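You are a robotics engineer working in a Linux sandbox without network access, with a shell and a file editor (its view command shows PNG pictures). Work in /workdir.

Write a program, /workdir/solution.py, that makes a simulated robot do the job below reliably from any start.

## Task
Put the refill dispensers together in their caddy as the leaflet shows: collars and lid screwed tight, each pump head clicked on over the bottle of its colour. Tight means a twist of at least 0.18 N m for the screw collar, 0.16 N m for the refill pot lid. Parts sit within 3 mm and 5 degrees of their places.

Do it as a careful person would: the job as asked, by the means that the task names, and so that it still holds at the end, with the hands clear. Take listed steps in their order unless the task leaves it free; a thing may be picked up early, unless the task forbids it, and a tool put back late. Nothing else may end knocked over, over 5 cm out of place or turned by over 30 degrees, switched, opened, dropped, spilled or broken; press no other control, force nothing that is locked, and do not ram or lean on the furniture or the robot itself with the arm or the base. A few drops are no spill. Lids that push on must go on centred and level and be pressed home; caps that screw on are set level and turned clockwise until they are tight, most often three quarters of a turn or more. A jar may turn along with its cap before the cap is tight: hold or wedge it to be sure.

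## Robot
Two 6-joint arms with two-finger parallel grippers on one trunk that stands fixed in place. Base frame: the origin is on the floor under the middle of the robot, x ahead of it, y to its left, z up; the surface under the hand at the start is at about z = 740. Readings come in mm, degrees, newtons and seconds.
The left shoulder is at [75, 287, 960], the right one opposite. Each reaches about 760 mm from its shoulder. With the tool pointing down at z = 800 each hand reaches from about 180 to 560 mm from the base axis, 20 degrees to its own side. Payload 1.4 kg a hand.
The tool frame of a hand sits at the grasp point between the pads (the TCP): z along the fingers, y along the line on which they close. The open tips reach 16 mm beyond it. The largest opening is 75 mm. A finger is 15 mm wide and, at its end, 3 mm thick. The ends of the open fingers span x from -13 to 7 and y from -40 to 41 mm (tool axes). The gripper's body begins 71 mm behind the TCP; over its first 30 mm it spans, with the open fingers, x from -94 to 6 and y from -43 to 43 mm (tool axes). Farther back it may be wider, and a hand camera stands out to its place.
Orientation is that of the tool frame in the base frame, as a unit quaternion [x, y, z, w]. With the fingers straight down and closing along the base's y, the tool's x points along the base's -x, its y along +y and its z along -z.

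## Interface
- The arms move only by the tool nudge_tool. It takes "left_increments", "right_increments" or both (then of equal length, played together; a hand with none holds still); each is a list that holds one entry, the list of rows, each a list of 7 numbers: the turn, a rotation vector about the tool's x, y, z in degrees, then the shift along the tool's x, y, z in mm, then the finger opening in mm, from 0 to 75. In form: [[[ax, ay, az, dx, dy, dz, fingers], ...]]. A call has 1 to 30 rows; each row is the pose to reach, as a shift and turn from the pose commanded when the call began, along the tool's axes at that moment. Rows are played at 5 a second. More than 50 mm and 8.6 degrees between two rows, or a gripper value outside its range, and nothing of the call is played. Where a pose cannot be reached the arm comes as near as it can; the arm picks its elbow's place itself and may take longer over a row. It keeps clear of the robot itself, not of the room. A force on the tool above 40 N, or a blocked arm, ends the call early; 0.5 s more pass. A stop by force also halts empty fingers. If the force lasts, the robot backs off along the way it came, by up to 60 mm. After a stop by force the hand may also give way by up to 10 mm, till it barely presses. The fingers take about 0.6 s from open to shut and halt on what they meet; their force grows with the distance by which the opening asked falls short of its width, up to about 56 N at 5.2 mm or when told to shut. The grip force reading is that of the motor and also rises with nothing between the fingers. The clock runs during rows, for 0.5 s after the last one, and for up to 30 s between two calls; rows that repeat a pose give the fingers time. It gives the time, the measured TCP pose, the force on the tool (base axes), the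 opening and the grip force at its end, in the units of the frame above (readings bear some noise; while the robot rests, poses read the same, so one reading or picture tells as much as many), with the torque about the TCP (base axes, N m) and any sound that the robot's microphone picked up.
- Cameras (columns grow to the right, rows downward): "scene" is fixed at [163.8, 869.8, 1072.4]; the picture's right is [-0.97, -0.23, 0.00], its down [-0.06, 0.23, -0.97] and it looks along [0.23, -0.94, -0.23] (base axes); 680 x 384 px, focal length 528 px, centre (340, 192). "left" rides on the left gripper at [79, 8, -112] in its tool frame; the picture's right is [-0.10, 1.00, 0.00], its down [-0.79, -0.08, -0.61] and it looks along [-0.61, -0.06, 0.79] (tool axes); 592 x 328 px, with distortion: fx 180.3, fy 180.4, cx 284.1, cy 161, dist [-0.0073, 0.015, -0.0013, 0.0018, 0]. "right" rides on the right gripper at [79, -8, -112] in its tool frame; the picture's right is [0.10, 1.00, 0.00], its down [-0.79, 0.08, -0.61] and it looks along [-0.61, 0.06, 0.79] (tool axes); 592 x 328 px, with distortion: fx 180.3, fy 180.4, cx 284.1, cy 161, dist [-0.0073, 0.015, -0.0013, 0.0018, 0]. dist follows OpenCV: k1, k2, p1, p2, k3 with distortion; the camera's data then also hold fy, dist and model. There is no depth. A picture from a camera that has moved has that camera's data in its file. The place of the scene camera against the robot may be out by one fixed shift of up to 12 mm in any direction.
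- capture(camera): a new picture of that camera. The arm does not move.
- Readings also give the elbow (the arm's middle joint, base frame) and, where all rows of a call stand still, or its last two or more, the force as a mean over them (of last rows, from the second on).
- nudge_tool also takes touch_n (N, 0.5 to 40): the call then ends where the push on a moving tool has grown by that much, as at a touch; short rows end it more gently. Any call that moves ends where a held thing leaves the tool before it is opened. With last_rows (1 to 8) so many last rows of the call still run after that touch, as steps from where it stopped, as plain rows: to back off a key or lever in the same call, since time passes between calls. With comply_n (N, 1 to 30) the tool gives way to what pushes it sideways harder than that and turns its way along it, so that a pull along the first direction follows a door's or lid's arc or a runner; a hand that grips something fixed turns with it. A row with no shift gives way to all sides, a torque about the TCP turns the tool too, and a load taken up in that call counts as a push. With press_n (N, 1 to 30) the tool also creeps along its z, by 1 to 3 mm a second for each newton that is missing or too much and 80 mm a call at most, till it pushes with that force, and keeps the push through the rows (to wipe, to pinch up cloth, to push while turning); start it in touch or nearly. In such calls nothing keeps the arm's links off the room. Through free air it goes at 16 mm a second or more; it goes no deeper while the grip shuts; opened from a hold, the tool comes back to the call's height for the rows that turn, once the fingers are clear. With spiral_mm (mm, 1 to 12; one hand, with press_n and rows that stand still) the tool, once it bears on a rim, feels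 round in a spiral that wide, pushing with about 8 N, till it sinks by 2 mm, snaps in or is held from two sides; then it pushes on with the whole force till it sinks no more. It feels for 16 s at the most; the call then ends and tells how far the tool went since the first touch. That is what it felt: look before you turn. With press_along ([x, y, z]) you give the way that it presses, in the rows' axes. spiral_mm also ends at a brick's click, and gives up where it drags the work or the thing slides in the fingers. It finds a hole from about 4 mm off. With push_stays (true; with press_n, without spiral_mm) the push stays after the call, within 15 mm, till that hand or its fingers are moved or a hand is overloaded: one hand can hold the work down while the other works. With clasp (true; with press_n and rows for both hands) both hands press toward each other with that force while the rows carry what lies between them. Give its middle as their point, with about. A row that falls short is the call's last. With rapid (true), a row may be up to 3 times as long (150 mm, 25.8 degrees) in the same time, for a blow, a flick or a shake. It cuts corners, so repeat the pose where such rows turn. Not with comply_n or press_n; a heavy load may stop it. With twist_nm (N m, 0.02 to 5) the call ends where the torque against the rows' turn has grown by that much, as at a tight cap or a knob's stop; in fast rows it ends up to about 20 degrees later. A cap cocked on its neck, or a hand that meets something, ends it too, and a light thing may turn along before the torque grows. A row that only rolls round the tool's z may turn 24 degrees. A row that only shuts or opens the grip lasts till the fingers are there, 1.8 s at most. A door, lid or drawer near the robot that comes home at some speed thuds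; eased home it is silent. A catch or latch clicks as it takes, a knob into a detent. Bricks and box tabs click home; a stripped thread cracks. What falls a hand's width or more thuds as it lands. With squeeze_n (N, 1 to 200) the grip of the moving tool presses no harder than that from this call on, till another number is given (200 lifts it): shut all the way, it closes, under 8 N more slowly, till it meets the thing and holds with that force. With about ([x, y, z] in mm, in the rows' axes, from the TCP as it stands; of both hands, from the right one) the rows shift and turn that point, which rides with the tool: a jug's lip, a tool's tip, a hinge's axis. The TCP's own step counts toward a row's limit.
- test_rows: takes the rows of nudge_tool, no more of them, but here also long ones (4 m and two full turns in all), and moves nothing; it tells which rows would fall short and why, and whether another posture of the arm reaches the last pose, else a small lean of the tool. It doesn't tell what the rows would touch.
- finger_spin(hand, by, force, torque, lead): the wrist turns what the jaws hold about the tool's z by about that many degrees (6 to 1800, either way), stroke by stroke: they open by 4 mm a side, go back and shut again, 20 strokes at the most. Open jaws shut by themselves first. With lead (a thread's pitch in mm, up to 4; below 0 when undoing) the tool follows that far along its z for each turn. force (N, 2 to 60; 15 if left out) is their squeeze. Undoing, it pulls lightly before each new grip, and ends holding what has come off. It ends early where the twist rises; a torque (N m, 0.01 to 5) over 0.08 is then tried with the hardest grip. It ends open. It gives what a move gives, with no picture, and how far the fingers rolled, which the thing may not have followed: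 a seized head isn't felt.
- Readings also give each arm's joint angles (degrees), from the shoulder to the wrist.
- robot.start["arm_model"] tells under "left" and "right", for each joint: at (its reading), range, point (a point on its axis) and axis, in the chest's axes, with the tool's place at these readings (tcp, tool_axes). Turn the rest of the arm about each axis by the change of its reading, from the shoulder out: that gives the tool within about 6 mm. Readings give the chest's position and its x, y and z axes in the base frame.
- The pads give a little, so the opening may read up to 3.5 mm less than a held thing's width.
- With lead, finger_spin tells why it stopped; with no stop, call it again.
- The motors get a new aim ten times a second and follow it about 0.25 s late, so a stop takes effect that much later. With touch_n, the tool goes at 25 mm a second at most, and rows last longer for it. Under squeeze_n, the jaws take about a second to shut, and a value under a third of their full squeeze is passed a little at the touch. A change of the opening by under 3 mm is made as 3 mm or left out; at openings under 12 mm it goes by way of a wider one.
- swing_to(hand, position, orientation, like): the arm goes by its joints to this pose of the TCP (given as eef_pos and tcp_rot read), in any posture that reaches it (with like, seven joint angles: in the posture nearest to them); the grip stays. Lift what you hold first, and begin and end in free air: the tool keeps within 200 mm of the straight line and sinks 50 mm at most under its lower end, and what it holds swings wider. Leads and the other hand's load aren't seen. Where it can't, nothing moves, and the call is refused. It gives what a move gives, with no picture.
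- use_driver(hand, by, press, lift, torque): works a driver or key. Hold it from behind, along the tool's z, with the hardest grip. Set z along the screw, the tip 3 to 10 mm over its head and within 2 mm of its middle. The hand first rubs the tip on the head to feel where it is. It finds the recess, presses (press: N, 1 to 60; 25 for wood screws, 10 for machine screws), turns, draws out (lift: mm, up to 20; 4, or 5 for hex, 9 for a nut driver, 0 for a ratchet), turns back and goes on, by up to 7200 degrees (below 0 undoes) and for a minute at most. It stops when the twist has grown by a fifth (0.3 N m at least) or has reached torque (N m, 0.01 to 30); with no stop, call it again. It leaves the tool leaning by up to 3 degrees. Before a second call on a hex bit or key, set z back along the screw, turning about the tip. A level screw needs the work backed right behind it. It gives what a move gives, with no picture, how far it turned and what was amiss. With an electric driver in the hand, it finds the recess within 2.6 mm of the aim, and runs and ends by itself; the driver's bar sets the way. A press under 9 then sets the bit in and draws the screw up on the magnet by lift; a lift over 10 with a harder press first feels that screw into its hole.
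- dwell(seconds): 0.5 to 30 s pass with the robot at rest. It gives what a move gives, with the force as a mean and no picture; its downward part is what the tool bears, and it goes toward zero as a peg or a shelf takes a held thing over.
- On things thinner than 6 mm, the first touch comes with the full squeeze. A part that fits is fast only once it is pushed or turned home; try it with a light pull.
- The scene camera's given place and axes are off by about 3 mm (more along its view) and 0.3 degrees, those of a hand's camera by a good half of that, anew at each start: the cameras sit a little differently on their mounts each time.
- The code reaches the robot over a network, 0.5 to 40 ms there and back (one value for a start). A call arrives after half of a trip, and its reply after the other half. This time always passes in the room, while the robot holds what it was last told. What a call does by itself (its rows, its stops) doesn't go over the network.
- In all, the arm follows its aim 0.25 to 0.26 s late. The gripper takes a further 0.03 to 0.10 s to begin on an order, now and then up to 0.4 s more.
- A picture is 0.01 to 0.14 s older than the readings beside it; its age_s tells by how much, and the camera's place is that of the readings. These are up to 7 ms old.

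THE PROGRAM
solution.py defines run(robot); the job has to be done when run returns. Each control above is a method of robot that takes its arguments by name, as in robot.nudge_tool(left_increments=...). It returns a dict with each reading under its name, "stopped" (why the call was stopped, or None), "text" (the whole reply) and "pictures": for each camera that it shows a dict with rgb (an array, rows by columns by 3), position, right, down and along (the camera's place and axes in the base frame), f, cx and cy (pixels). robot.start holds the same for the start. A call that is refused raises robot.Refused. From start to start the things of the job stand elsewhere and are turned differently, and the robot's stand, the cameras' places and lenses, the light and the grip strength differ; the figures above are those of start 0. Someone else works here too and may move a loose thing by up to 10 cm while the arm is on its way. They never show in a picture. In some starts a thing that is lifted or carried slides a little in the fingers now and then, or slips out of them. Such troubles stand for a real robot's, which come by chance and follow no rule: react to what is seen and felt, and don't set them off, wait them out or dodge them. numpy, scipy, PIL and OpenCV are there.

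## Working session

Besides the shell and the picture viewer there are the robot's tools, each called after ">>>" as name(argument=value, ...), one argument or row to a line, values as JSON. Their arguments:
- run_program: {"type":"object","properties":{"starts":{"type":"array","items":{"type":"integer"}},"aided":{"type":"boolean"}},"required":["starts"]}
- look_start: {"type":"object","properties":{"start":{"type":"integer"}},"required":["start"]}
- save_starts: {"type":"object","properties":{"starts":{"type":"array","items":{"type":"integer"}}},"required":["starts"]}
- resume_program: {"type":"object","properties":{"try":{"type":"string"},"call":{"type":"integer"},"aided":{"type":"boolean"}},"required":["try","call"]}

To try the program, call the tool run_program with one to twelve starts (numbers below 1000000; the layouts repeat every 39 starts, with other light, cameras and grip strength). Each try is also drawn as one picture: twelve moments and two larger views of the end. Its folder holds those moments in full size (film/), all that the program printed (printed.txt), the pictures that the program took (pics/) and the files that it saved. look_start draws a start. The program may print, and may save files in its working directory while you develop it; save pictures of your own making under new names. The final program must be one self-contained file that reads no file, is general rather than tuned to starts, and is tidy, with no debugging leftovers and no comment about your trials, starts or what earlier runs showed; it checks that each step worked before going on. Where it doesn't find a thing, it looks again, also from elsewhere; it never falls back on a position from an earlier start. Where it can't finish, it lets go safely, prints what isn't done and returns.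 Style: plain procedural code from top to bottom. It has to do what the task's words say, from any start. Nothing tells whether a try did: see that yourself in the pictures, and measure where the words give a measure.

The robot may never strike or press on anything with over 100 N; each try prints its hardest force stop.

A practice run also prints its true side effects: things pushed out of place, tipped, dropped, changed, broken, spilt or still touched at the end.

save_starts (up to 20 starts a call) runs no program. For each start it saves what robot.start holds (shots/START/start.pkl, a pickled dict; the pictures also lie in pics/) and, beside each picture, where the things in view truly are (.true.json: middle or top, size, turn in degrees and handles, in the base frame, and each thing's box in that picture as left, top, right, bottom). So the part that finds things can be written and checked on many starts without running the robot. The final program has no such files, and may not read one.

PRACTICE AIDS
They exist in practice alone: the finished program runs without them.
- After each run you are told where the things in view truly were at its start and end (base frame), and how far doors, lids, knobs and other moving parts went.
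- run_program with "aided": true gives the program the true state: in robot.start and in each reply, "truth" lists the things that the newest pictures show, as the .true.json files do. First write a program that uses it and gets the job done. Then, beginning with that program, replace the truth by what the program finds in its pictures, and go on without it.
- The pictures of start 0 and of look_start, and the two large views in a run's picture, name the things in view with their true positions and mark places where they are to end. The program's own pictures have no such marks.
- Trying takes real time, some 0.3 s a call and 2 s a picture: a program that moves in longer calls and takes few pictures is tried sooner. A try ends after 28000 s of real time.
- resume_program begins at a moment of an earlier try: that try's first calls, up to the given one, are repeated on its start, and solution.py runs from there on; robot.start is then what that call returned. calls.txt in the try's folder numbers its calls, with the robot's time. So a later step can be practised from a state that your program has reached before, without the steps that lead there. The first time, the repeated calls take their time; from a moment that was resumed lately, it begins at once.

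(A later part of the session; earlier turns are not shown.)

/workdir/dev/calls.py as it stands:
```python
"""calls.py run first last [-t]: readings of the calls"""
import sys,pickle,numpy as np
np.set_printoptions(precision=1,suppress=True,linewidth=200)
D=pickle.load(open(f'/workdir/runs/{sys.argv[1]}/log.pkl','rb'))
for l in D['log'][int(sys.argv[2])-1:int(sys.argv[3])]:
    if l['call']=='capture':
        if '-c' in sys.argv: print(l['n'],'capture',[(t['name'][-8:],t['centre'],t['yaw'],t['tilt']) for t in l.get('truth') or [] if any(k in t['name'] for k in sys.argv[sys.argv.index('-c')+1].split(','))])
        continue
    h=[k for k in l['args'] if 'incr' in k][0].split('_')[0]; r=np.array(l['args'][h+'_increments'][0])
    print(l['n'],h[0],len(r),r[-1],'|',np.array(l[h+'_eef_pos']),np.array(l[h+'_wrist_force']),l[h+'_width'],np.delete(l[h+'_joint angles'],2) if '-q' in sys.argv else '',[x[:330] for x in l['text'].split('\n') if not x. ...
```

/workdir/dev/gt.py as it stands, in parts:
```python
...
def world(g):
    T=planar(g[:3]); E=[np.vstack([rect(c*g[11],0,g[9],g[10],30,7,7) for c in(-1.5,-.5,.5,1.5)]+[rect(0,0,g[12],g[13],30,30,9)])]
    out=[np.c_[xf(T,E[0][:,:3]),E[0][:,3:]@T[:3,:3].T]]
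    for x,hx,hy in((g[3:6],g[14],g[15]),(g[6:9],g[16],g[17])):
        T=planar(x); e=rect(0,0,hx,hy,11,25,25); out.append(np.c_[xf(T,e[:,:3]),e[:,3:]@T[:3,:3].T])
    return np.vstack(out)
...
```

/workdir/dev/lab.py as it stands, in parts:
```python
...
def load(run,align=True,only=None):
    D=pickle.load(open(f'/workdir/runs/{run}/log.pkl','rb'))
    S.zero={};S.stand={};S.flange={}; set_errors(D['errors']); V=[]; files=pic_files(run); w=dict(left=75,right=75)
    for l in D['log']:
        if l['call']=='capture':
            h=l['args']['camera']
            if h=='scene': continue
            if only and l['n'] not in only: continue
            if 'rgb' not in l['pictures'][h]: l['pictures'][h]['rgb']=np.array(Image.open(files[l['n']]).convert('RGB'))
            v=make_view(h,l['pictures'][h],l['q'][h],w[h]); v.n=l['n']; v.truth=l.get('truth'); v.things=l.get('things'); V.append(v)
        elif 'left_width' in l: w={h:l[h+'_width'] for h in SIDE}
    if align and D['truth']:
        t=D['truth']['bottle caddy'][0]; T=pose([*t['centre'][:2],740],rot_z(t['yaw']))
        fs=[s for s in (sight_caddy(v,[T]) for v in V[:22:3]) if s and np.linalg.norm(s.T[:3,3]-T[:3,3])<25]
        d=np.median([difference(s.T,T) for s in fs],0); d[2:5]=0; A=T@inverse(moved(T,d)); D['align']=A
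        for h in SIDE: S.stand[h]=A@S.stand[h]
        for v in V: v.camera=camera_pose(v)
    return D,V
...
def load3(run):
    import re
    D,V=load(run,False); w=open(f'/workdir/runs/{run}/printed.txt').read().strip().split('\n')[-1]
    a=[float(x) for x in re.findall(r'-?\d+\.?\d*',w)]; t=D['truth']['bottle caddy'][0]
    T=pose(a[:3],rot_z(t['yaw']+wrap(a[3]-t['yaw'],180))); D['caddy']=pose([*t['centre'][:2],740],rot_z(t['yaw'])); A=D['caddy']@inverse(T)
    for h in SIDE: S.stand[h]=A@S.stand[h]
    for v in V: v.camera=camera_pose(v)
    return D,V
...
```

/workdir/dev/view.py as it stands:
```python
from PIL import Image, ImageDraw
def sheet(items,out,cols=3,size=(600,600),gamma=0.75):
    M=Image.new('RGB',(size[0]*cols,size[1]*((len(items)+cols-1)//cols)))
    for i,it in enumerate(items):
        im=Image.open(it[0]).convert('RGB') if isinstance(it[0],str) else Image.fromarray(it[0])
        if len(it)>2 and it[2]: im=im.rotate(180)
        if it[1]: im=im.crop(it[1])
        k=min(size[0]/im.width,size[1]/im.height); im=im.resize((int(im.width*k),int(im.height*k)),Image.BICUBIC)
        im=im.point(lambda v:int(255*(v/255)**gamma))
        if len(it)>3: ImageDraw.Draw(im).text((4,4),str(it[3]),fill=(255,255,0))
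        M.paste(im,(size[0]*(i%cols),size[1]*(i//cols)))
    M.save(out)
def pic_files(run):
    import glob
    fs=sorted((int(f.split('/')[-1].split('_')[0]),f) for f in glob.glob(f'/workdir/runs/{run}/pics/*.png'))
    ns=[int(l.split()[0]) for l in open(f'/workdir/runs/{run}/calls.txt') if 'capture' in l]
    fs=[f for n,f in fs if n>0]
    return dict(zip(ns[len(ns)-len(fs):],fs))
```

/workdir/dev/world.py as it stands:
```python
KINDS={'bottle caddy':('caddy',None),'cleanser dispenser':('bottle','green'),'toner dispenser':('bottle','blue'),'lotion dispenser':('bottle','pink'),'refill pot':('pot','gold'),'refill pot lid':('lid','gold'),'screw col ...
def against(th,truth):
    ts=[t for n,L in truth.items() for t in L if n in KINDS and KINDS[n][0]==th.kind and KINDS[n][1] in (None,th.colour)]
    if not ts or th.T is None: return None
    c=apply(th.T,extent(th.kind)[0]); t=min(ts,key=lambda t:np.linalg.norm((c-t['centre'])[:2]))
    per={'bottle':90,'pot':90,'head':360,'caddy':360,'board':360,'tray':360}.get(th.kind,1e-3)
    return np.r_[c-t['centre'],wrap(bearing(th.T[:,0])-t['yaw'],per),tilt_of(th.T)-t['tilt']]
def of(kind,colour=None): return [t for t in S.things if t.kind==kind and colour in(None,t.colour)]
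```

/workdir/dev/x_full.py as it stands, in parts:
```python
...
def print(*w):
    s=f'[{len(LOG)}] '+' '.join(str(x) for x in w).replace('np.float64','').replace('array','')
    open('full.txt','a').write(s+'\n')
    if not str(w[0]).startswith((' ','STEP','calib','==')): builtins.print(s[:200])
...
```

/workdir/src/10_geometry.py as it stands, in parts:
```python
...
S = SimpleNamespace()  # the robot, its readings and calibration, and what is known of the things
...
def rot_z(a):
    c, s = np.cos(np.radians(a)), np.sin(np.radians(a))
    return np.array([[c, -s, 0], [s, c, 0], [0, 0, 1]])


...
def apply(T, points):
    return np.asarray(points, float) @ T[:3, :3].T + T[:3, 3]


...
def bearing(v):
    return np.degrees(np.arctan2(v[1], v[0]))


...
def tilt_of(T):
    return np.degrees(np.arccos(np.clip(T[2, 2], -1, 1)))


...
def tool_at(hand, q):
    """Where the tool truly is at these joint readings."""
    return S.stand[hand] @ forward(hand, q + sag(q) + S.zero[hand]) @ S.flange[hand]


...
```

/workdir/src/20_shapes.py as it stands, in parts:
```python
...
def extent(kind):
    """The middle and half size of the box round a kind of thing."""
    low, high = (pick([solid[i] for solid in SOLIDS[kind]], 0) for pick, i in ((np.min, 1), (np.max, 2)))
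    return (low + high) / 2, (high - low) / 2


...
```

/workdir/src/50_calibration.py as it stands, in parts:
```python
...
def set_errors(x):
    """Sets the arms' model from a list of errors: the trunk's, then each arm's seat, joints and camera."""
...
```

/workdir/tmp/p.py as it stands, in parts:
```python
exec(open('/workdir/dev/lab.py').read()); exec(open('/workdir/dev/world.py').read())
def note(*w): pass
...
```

View /workdir/tmp/a.png

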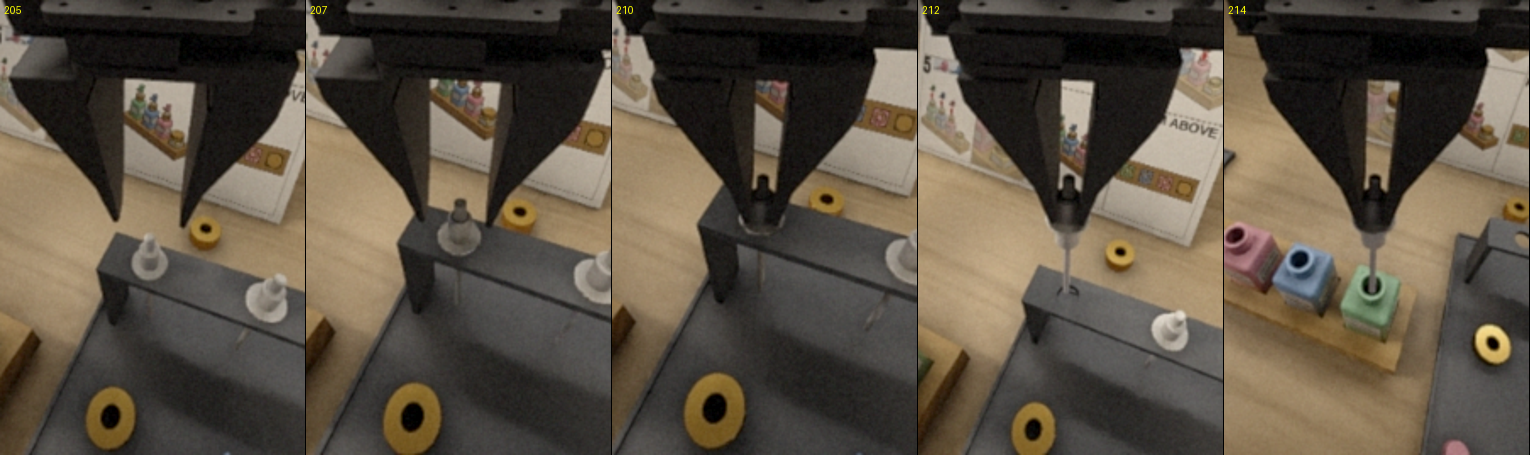

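```bash
cd /workdir; awk -F'[][]' '$2>=266 && $2<=298' runs/023_start3/full.txt | cut -c1-200; python3 dev/calls.py 023_start3 272 292 -c caddy,insert| cut -c1-250; echo; awk -F'[][]' '$2>=384 && $2<=412 || $2>=495 && $2<=508 || $2>=600 && $2<=617' runs/023_start9/full.txt | cut -c1-200
```

```text
[267]   refit insert 69 0.85 -0.025 [ 0.53  1.2  -0.04  0.02  0.01 -0.  ]
[267]   refit insert 135 0.72 -0.02 [-0.21 -0.56 -0.03 -0.04 -0.02 -0.  ]
[272]   refit insert 33 0.76 -0.01 [-0.47 -1.36 -0.05 -0.   -0.01  0.  ]
[272]   shut 10.8 [ 1.07 -1.03  0.79 -0.02 -0.08  0.14]
[274]   load insert 64 0.71 -0.003 [-12.09  -2.58  -2.01  -2.07  10.34  -0.11] 10.8
[276]   load insert 62 0.87 -0.01 [ 0.17 -0.62 -0.02 -0.37 -0.17  0.  ] 10.8
[276]   refit caddy 7 0.87 -0.0 [-0.17 -0.15 -0.   -0.   -0.    0.18]
[276] an insert into the pink bottle: the caddy is not where it was
[291]   refit insert 91 0.32 -0.004 [-4.7   2.29  0.03 -0.01  0.01 -0.  ]
[291]   find insert white []
[291]   find insert white [(0.53, 0.76, [426.0, -40.0], 84), (0.55, 0.23, [443.0, 118.0], 84)]
[297]   find insert white []
272 capture [('le caddy', [307.0, 81.0, 755.0], 91.0, 0), ('p insert', [480.0, -136.0, 813.0], -90.0, 0), ('p insert', [307.0, 49.0, 816.0], -90.0, 0), ('p insert', [309.0, -14.0, 816.0], -74.0, 0)]
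273 r 15 [  0.    0.   -0.  -37.   -6.1 -83.9   0. ] | [ 479.  -134.8  952.2] [-0.8 -1.5 -0.9] 10.8  ["right joints allow a turn about the tool's z of: [120.0, -120.0]"]
274 capture [('le caddy', [307.0, 81.0, 755.0], 91.0, 0), ('p insert', [480.0, -136.0, 899.0], -90.0, 0), ('p insert', [307.0, 49.0, 816.0], -90.0, 0), ('p insert', [309.0, -14.0, 816.0], -74.0, 0)]
275 r 17 [ -1.3 -10.5  -0.2  66.7 296.3 -69.5   0. ] | [296.1 114.8 977.9] [-0.1 -0.5  1.6] 10.8  ["right joints allow a turn about the tool's z of: [80.0, -160.0]"]
276 capture [('le caddy', [307.0, 81.0, 755.0], 91.0, 0), ('p insert', [308.0, 112.0, 920.0], -88.0, 10), ('p insert', [307.0, 49.0, 816.0], -90.0, 0), ('p insert', [309.0, -14.0, 816.0], -74.0, 0)]
277 r 2 [-0.2 -0.   0.1 -1.  -0.8 -2.5  0. ] | [295.7 114.5 977.8] [-0.7  0.5  0.2] 10.8  ["right joints allow a turn about the tool's z of: [80.0, -160.0]"]
278 r 13 [  0.1   0.2   0.  -48.3  -5.7 -69.6   0. ] | [ 297.1  112.6 1064.6] [-0.2 -1.   0.1] 10.8  ["right joints allow a turn about the tool's z of: [80.0, -10.0]"]
279 r 17 [   2.    -0.1    0.2   -0.6 -288.3  138.1    0. ] | [ 473.6 -134.3  962.8] [1.4 1.2 0.8] 10.8  ["right joints allow a turn about the tool's z of: [120.0, -120.0]"]
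280 r 5 [-0.2 -0.5  0.   2.4 -0.5  4.1  0. ] | [ 471.7 -135.3  953.4] [3.1 1.5 0.7] 10.8  ["right joints allow a turn about the tool's z of: [120.0, -120.0]"]
281 r 28 [ 0.1  0.7  0.1 39.2  5.9 55.3  0. ] | [ 505.3 -122.1  939.5] [-1.1 -0.6  9.5] 10.8  ["right joints allow a turn about the tool's z of: [120.0, -120.0]"]
282 r 28 [-0.2  0.4 -0.   1.9  0.7 -0.4  0. ] | [ 507.4 -121.2  938.3] [-1.  -1.6  7.5] 10.8  ["right joints allow a turn about the tool's z of: [120.0, -120.0]"]
283 r 28 [ 0. -0.  0. -0.  0.  0.  0.] | [ 508.1 -120.8  938.3] [1.9 0.3 7.7] 10.8  ["right joints allow a turn about the tool's z of: [120.0, -120.0]"]
284 r 28 [ 0. -0. -0. -0. -0.  0.  0.] | [ 508.3 -120.4  938.1] [ 2.5 -0.5  7.7] 10.8  ["right joints allow a turn about the tool's z of: [120.0, -120.0]"]
285 r 28 [-0.  0. -0. -0. -0. -0.  0.] | [ 507.9 -120.8  937.8] [-0.7 -0.6  7.1] 10.8  ["right joints allow a turn about the tool's z of: [120.0, -120.0]"]
286 r 28 [ 0. -0.  0. -0.  0.  0.  0.] | [ 507.9 -120.   937.4] [-0.1 -1.2  8.1] 10.8  ["right joints allow a turn about the tool's z of: [120.0, -120.0]"]
287 r 22 [ 0.2  0.9 -0.2 17.   0.6 18.5  0. ] | [ 484.3 -129.6  875.6] [1.9 1.1 0.6] 10.6  ["right joints allow a turn about the tool's z of: [120.0, -120.0]"]
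288 r 2 [ 0.   0.   0.   0.   0.   0.  22.6] | [ 478.1 -131.8  872.1] [3.1 2.6 1.8] 22.8  ["right joints allow a turn about the tool's z of: [120.0, -120.0]"]
289 r 9 [  0.1  -3.1   0.3 -40.3  -3.6 -38.9  22.6] | [ 477.8 -132.5  913.8] [1.2 1.  0.2] 22.7  ["right joints allow a turn about the tool's z of: [120.0, -120.0]"]
290 r 23 [-45.2  -5.9 -62.8   8.7 -71.1   2.2  75. ] | [ 496.  -201.1  916. ] [-1.8 -0.3 -0.2] 74.8  ["right joints allow a turn about the tool's z of: [220.0, -20.0]"]
291 capture [('le caddy', [307.0, 81.0, 755.0], 91.0, 0), ('p insert', [473.0, -136.0, 812.0], -69.0, 0), ('p insert', [307.0, 49.0, 816.0], -90.0, 0), ('p insert', [309.0, -14.0, 816.0], -74.0, 0)]
292 r 26 [  30.5   31.5   96.5   39.5  185.8 -154.7   75. ] | [ 319.6 -344.7 1000.1] [2.  0.5 0.7] 74.8  ["right joints allow a turn about the tool's z of: [130.0, -120.0]"]

[386]   load collar 49 0.91 -0.028 [  3.26   1.45 -14.56  -4.74  17.77  -0.06] 29.6
[386]   refit caddy 40 0.89 0.001 [1.15 0.23 0.05 0.01 0.01 0.02]
[386]   refit bottle 71 0.77 0.004 [-0.79 -0.75 -0.03  0.    0.   -0.54]
[391]   load collar 50 0.78 -0.052 [ 0.03 -0.02 -0.03 -0.08  0.04  0.  ] 29.6
[391]   refit caddy 44 0.92 -0.001 [-0.14 -1.53 -0.12 -0.   -0.   -0.14]
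[391]   refit bottle 53 0.85 0.003 [-0.84  0.44 -0.04  0.01  0.    0.08]
[397]   hover [ 0.48  0.26 96.64 -0.09  0.24 -0.5 ]
[398]   touch [ 1.51  0.99 94.61  0.29  0.07 -0.53]
[399]   wiggle [ 2.23  1.62 94.17  0.2   0.09 -0.7 ]
[400]   wiggle [ 2.2   1.   94.42  0.31 -0.1  -0.68]
[402]   wiggle [ 2.7   0.84 94.37  0.35  0.27 -0.78]
[402] a collar on the blue bottle: it does not go in
[406]   load collar 50 0.75 -0.015 [ 4.64  1.37 -2.76  1.43 -6.25  0.06] 29.2
[412]   find collar gold [(0.92, 0.86, [345.0, -200.0], 0), (0.52, 0.84, [338.0, -205.0], 90), (0.42, 0.86, [350.0, -197.0], 180)]
[412]  plan collar gold [ 345.44 -199.92  756.5 ] 0 -1 136 276 [((0.5), 'right', (60, (7.5)), (285, (7.5)), ([313.58,   0.83, 836.09]))] inf
[496]   refit caddy 64 0.79 0.001 [-1.97 -0.05  0.05 -0.   -0.   -0.51]
[496]   refit bottle 86 0.76 0.017 [ 0.98 -0.26  0.05 -0.02 -0.   -0.75]
[497]   refit collar 45 0.98 0.018 [ 0.11 -0.1   1.02  0.32  0.02  0.  ]
[497]   seat True [ 0.77 -0.26  1.02  0.32  0.02  0.  ]
[497] == checkpoint 497 a collar on the pink bottle 54
[497] STEP a collar on the pink bottle
[499]   find collar gold [(0.85, 0.87, [534.0, -320.0], 0), (0.46, 0.87, [534.0, -320.0], 180), (0.39, 0.84, [520.0, -319.0], 90)]
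[499]  plan collar gold [ 534.13 -319.98  748.5 ] 0 18 77 269 [((0.7), 'right', (15, (7.5)), (285, (7.5)), ([312.45,  63.74, 836.42]))] inf
[501]   refit collar 75 0.15 0.015 [ 0.67  1.34  0.01 -0.    0.    0.  ]
[501] a collar on the pink bottle: it is not where it was
[505]   find collar gold []
[505]   find collar gold [(0.94, 0.94, [600.0, -342.0], 0), (0.56, 0.92, [583.0, -339.0], 90), (0.51, 0.94, [600.0, -342.0], 180)]
[600]   load head 20 0.81 -0.009 [ 0.8   1.01 -0.19 -0.08  0.08  0.19] 16.6
[600]   refit caddy 50 0.97 -0.001 [ 0.45 -0.92 -0.1  -0.02  0.    0.02]
[600]   refit bottle 66 0.88 0.019 [ 0.36 -0.49  0.01 -0.01 -0.   -0.31]
[603]   load head 21 0.79 -0.003 [-0.01  0.02  0.02 -0.04 -0.06  0.08] 16.6
[603]   refit caddy 39 0.97 -0.0 [-0.11 -0.26 -0.04 -0.01  0.   -0.05]
[603]   refit bottle 59 0.9 0.01 [ 0.55  0.09  0.    0.   -0.01 -0.6 ]
[609]   hover [ -0.58  -0.05 124.99  -0.11   0.03  -0.54]
[610]   touch [ -0.67  -0.17 121.38  -0.01  -0.04  -0.56]
[611]   wiggle [ -0.97   0.   121.33   0.11  -0.02  -0.58]
[612]   wiggle [ -0.16   0.63 121.47   0.11  -0.09  -0.28]
[613]   press 8 [ -0.87  -0.2  120.77  -0.02   0.02  -0.56] False
[614]   press 13 [ -1.08  -0.3  120.58   0.08  -0.04  -0.64] False
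[615]   press 17 [ -1.17  -0.39 120.19   0.12  -0.07  -0.63] False
[616]   press 21 [ -1.6   -0.83 119.56   0.04   0.    -0.56] False
[616] the green head on its bottle: it does not click on
```

```bash
cd /workdir; cat > tmp/h.py <<'E'
exec(open('/workdir/dev/lab.py').read()); exec(open('/workdir/dev/world.py').read())
import re
want=sys.argv[1].split(',')
for run in sys.argv[2:]:
    D=pickle.load(open(f'/workdir/runs/{run}/log.pkl','rb')); L=D['log']
    S.zero={};S.stand={};S.flange={}; set_errors(D['errors'])
    lines=[(int(l[1:l.index(']')]),l[l.index(']')+1:].rstrip()) for l in open(f'/workdir/runs/{run}/full.txt') if l[0]=='[']
    caps=[l for l in L if l['call']=='capture']
    for i,(n,s) in enumerate(lines):
        if not s.startswith('   hover'): continue
        k=max(j for j,c in enumerate(caps) if c['n']<n); c=caps[k]; h=c['args']['camera']; T=tool_at(h,c['q'][h])
        num,kind,col,_,held,_=[t for t in c['things'] if t[4] is not None][0]
        if kind not in want: continue
        P=T@held; ce=apply(P,extent(kind)[0])
        tr=min((t for t in c['truth'] if KINDS.get(t['name'],(0,))[0]==kind),key=lambda t:np.linalg.norm(t['centre']-ce),default=None)
        jars=[t for t in c['things'] if t[5] and t[1] in('bottle','pot')]
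        if tr is None or not jars: continue
        j=min(jars,key=lambda t:np.linalg.norm(t[3][:2,3]-P[:2,3])); jc=apply(j[3],extent(j[1])[0])
        tj=min((t for t in c['truth'] if KINDS.get(t['name'],(0,))[0]==j[1]),key=lambda t:np.linalg.norm(t['centre']-jc),default=None)
        if tj is None: continue
        ti=[np.subtract(t['centre'],tj['centre'])[:2] for t in c['truth'] if t['name']=='pump insert' and np.linalg.norm(np.subtract(t['centre'],tj['centre'])[:2])<9]
        err=(np.array(tr['centre'])-tj['centre'])-(ce-jc); y=bearing(T[:,1])-90; e=rot_z(-y)@err
        seq=[]
        for m,t in lines[i+1:]:
            w=t.split()
            if w[0] not in('touch','wiggle','down','press'): break
            v=re.findall(r'-?\d+\.?\d*',t[t.index('['):]); seq.append(w[0][0]+f'{float(v[2]):.1f}'+('*' if 'True' in t else ''))
        print(run[-7:],c['n'],kind,'fwd/side/z',e.round(1),'tilt',tr['tilt'],f'{tilt_of(P):.0f} pitch {180-tilt_of(T):.0f}',ti,*seq,t[-22:] if w[0] not in('refit',) else '')
E
python3 tmp/h.py collar,head,lid 023_start{1,9,20,10}; grep -h -A8 "hover" runs/023_start20/full.txt | sed -n 20,40p | cut -c1-120
```

```text
_start1 332 collar fwd/side/z [ 0.6 -0.6 -0.2] tilt 0 0 pitch 8 [array([ 1., -1.])] t92.6 w89.2 d88.4 
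_start1 402 collar fwd/side/z [-2.2  0.2  0. ] tilt 1 0 pitch 30 [array([0., 0.])] t92.3 w88.0 d87.7 
_start1 481 collar fwd/side/z [-2.7  0.2  0.8] tilt 0 0 pitch 23 [array([0., 0.])] t92.4 w87.7 d87.3 
_start1 576 head fwd/side/z [-0.9 -0.6  0.4] tilt 0 0 pitch 0 [array([0., 0.])] t121.1 w119.6 p118.1 p115.9 p111.2* 
_start1 614 head fwd/side/z [ 0.1 -0.8 -0.5] tilt 2 0 pitch 0 [array([0., 0.])] t120.6 w119.8 p118.0 p115.7 p111.1* 
_start1 671 head fwd/side/z [-0.   0.6  0.2] tilt 0 0 pitch 8 [array([1., 1.])] t121.0 w119.9 w119.9 p117.9 p115.2 p110.8* 
_start1 710 lid fwd/side/z [ 0.1 -1.5 -0.1] tilt 0 0 pitch 0 [] t54.1 w51.1 d50.2 
_start9 317 collar fwd/side/z [ 0.2 -0.3  0. ] tilt 1 0 pitch 1 [array([-1., -1.])] t94.2 w88.5 d88.1 
_start9 391 collar fwd/side/z [-12.7  -0.7  12. ] tilt 21 0 pitch 25 [array([ 0., -1.])] t94.6 w94.2 w94.4 w94.4 tle: it does not go in
_start9 439 collar fwd/side/z [-1.   0.3 -0.1] tilt 1 0 pitch 6 [array([-1., -1.])] t90.8 d87.7 
_start9 530 collar fwd/side/z [-0.6  1.4 -1.4] tilt 1 0 pitch 15 [array([-1.,  0.])] t89.5 d89.4 
_start9 603 head fwd/side/z [-1.9  2.1  1.1] tilt 0 0 pitch 7 [array([0., 0.])] t121.4 w121.3 w121.5 p120.8 p120.6 p120.2 p119.6 : it does not click on
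_start9 645 head fwd/side/z [-3.4  0.5  3.1] tilt 2 0 pitch 2 [array([0., 0.])] t120.3 w120.1 w120.2 p119.7 p119.5 p118.9 p118.5 : it does not click on
_start9 683 head fwd/side/z [-2.3  0.9  1.8] tilt 2 0 pitch 2 [array([0., 0.])] t120.7 w119.0 p117.8 p115.5 p111.6* 
_start9 719 head fwd/side/z [-3.4 -0.4  1.2] tilt 1 0 pitch 29 [array([-1.,  0.])] t122.3 w121.9 w122.1 p121.3 p120.6 p119.8 p117.4 : it does not click on
_start9 763 head fwd/side/z [-2.3 -1.   0.2] tilt 1 0 pitch 22 [array([ 0., -1.])] t121.5 w119.6 p118.3 p115.9 p111.6* 
_start9 806 head fwd/side/z [-2.2 -1.   0.1] tilt 0 0 pitch 7 [array([0., 1.])] t120.6 w119.6 w119.6 p117.8 p115.2 p111.5* 
_start9 842 lid fwd/side/z [-0.1 -0.6  0.1] tilt 1 0 pitch 0 [] t52.5 w50.3 d49.1 
start20 369 collar fwd/side/z [-1.  -0.1 -1.4] tilt 0 0 pitch 7 [array([ 0., -1.])] t93.2 w88.9 d88.5 
start20 448 collar fwd/side/z [ 0.7  0.6 -0.1] tilt 0 0 pitch 23 [array([ 0., -1.])] t88.6 d87.1 
start20 527 collar fwd/side/z [-0.1 -0.7  0. ] tilt 0 0 pitch 1 [array([-1.,  0.])] t89.3 d87.8 
start20 602 head fwd/side/z [-0.8  0.1 -0.3] tilt 0 0 pitch 0 [array([-1., -1.])] t121.5 w119.9 p118.2 p115.6 p111.1* 
start20 643 head fwd/side/z [-1.2 -0.5  0.8] tilt 0 0 pitch 0 [array([ 0., -1.])] t120.3 w119.9 p117.6 p114.8 p110.8* 
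start20 682 head fwd/side/z [-1.  -0.1 -0.3] tilt 1 0 pitch 0 [array([0., 0.])] t120.8 w118.9 p116.8 p114.3 p109.7* 
start20 711 lid fwd/side/z [ 0.  -0.4 -0.9] tilt 0 0 pitch 1 [] t52.7 d49.9 
start10 328 collar fwd/side/z [-0.2 -0.1 -1.9] tilt 1 0 pitch 7 [array([ 0., -1.])] t92.9 w89.7 d89.3 
start10 403 collar fwd/side/z [-0.2  0.2  0. ] tilt 1 0 pitch 7 [array([ 1., -1.])] t96.4 w88.8 d88.2 
start10 477 collar fwd/side/z [-0.6  0.2  0.1] tilt 0 0 pitch 30 [array([ 0., -1.])] t93.8 w93.5 w88.3 d88.0 
start10 564 head fwd/side/z [ 0.3 -5.8  1.3] tilt 14 0 pitch 36 [array([0., 0.])] t123.2 w122.7 w123.2 p120.8 p119.4 p118.5  stopped: out of reach
--
[170]   hover [-0.18  0.07 25.45  0.01  0.   -0.  ]
[171]   touch [-1.12  1.56 16.81  0.26  0.16 -0.11]
[172]   down [-1.02  1.75  5.   -0.01 -0.09 -0.13]
[173]   down [-0.96  1.82 -0.45  0.05 -0.05 -0.17]
[176]   refit caddy 54 0.98 -0.0 [-0.32 -0.23 -0.06  0.01 -0.   -0.02]
[176]   refit bottle 107 0.88 0.01 [ 0.45  0.91 -0.03 -0.01  0.01  0.03]
[177]   refit bottle 108 0.89 0.009 [-0.02  0.08  0.27 -0.15  0.04  0.02]
[177]   seat True [ 0.44  0.98  0.27 -0.15  0.04  0.02]
[177] == checkpoint 177 the pink bottle into its pocket 37
--
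[204]   hover [ 0.6   0.32 26.1  -0.06 -0.05 -0.07]
[205]   touch [-1.29  2.1  20.51  0.23  0.28  0.12]
[206]   wiggle [-1.2   2.42 20.43  0.34  0.22  0.19]
[207]   wiggle [-1.19  3.27 20.32  0.72  0.39  0.24]
[209]   wiggle [-3.38  2.32 20.51  0.69  0.4   0.16]
[209] the pink bottle into its pocket: it does not go in
[213]   load bottle 99 0.81 0.02 [-0.02  0.28  0.05  0.14 -0.11  0.01] 39.4
[219]   find bottle pink [(0.65, 0.74, [419.0, 120.0], 0), (0.6, 0.74, [419.0, 120.0], 0), (0.51, 0.74, [420.0, 119.0], 
[219]  plan bottle pink [418.63 120.25 787.  ] 0 84 41 30 [((2.3), 'left', (270, (15.0)), (180, (15.0)), ([313.52,  47.7
--
```

```bash
cd /workdir; ls; wc -l src/*.py dev/*.py; cat dev/build.py
```

```text
dev
pics
runs
shots
solution.py
src
src_old1
start0
tmp
   191 src/10_geometry.py
   154 src/20_shapes.py
   155 src/30_vision.py
    31 src/35_colours.py
   148 src/40_motion.py
   129 src/50_calibration.py
   220 src/55_finding.py
   123 src/60_clear.py
   138 src/62_looking.py
   139 src/65_grips.py
   179 src/70_handling.py
    87 src/75_screwing.py
   187 src/80_job.py
    87 dev/ba.py
    35 dev/base0.py
    35 dev/base1.py
     4 dev/build.py
    17 dev/cal.py
    10 dev/calls.py
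    26 dev/dbg.py
    33 dev/eng0.py
    75 dev/gt.py
    40 dev/kin.py
    24 dev/kin0.py
    96 dev/lab.py
     7 dev/sh.py
    18 dev/view.py
     8 dev/world.py
    31 dev/x1.py
    49 dev/x2.py
    57 dev/x2lib.py
    21 dev/x3.py
    31 dev/x4.py
    16 dev/x_full.py
     7 dev/x_survey.py
  2608 total
"""build.py [extra files...] : solution.py = src/*.py + extras"""
import glob,sys
out=''.join(open(f).read().rstrip('\n')+'\n\n\n' for f in sorted(glob.glob('/workdir/src/*.py'))+sys.argv[1:]).rstrip('\n')+'\n'
compile(out,'solution.py','exec'); open('/workdir/solution.py','w').write(out); print(len(out.split('\n')),'lines')
```

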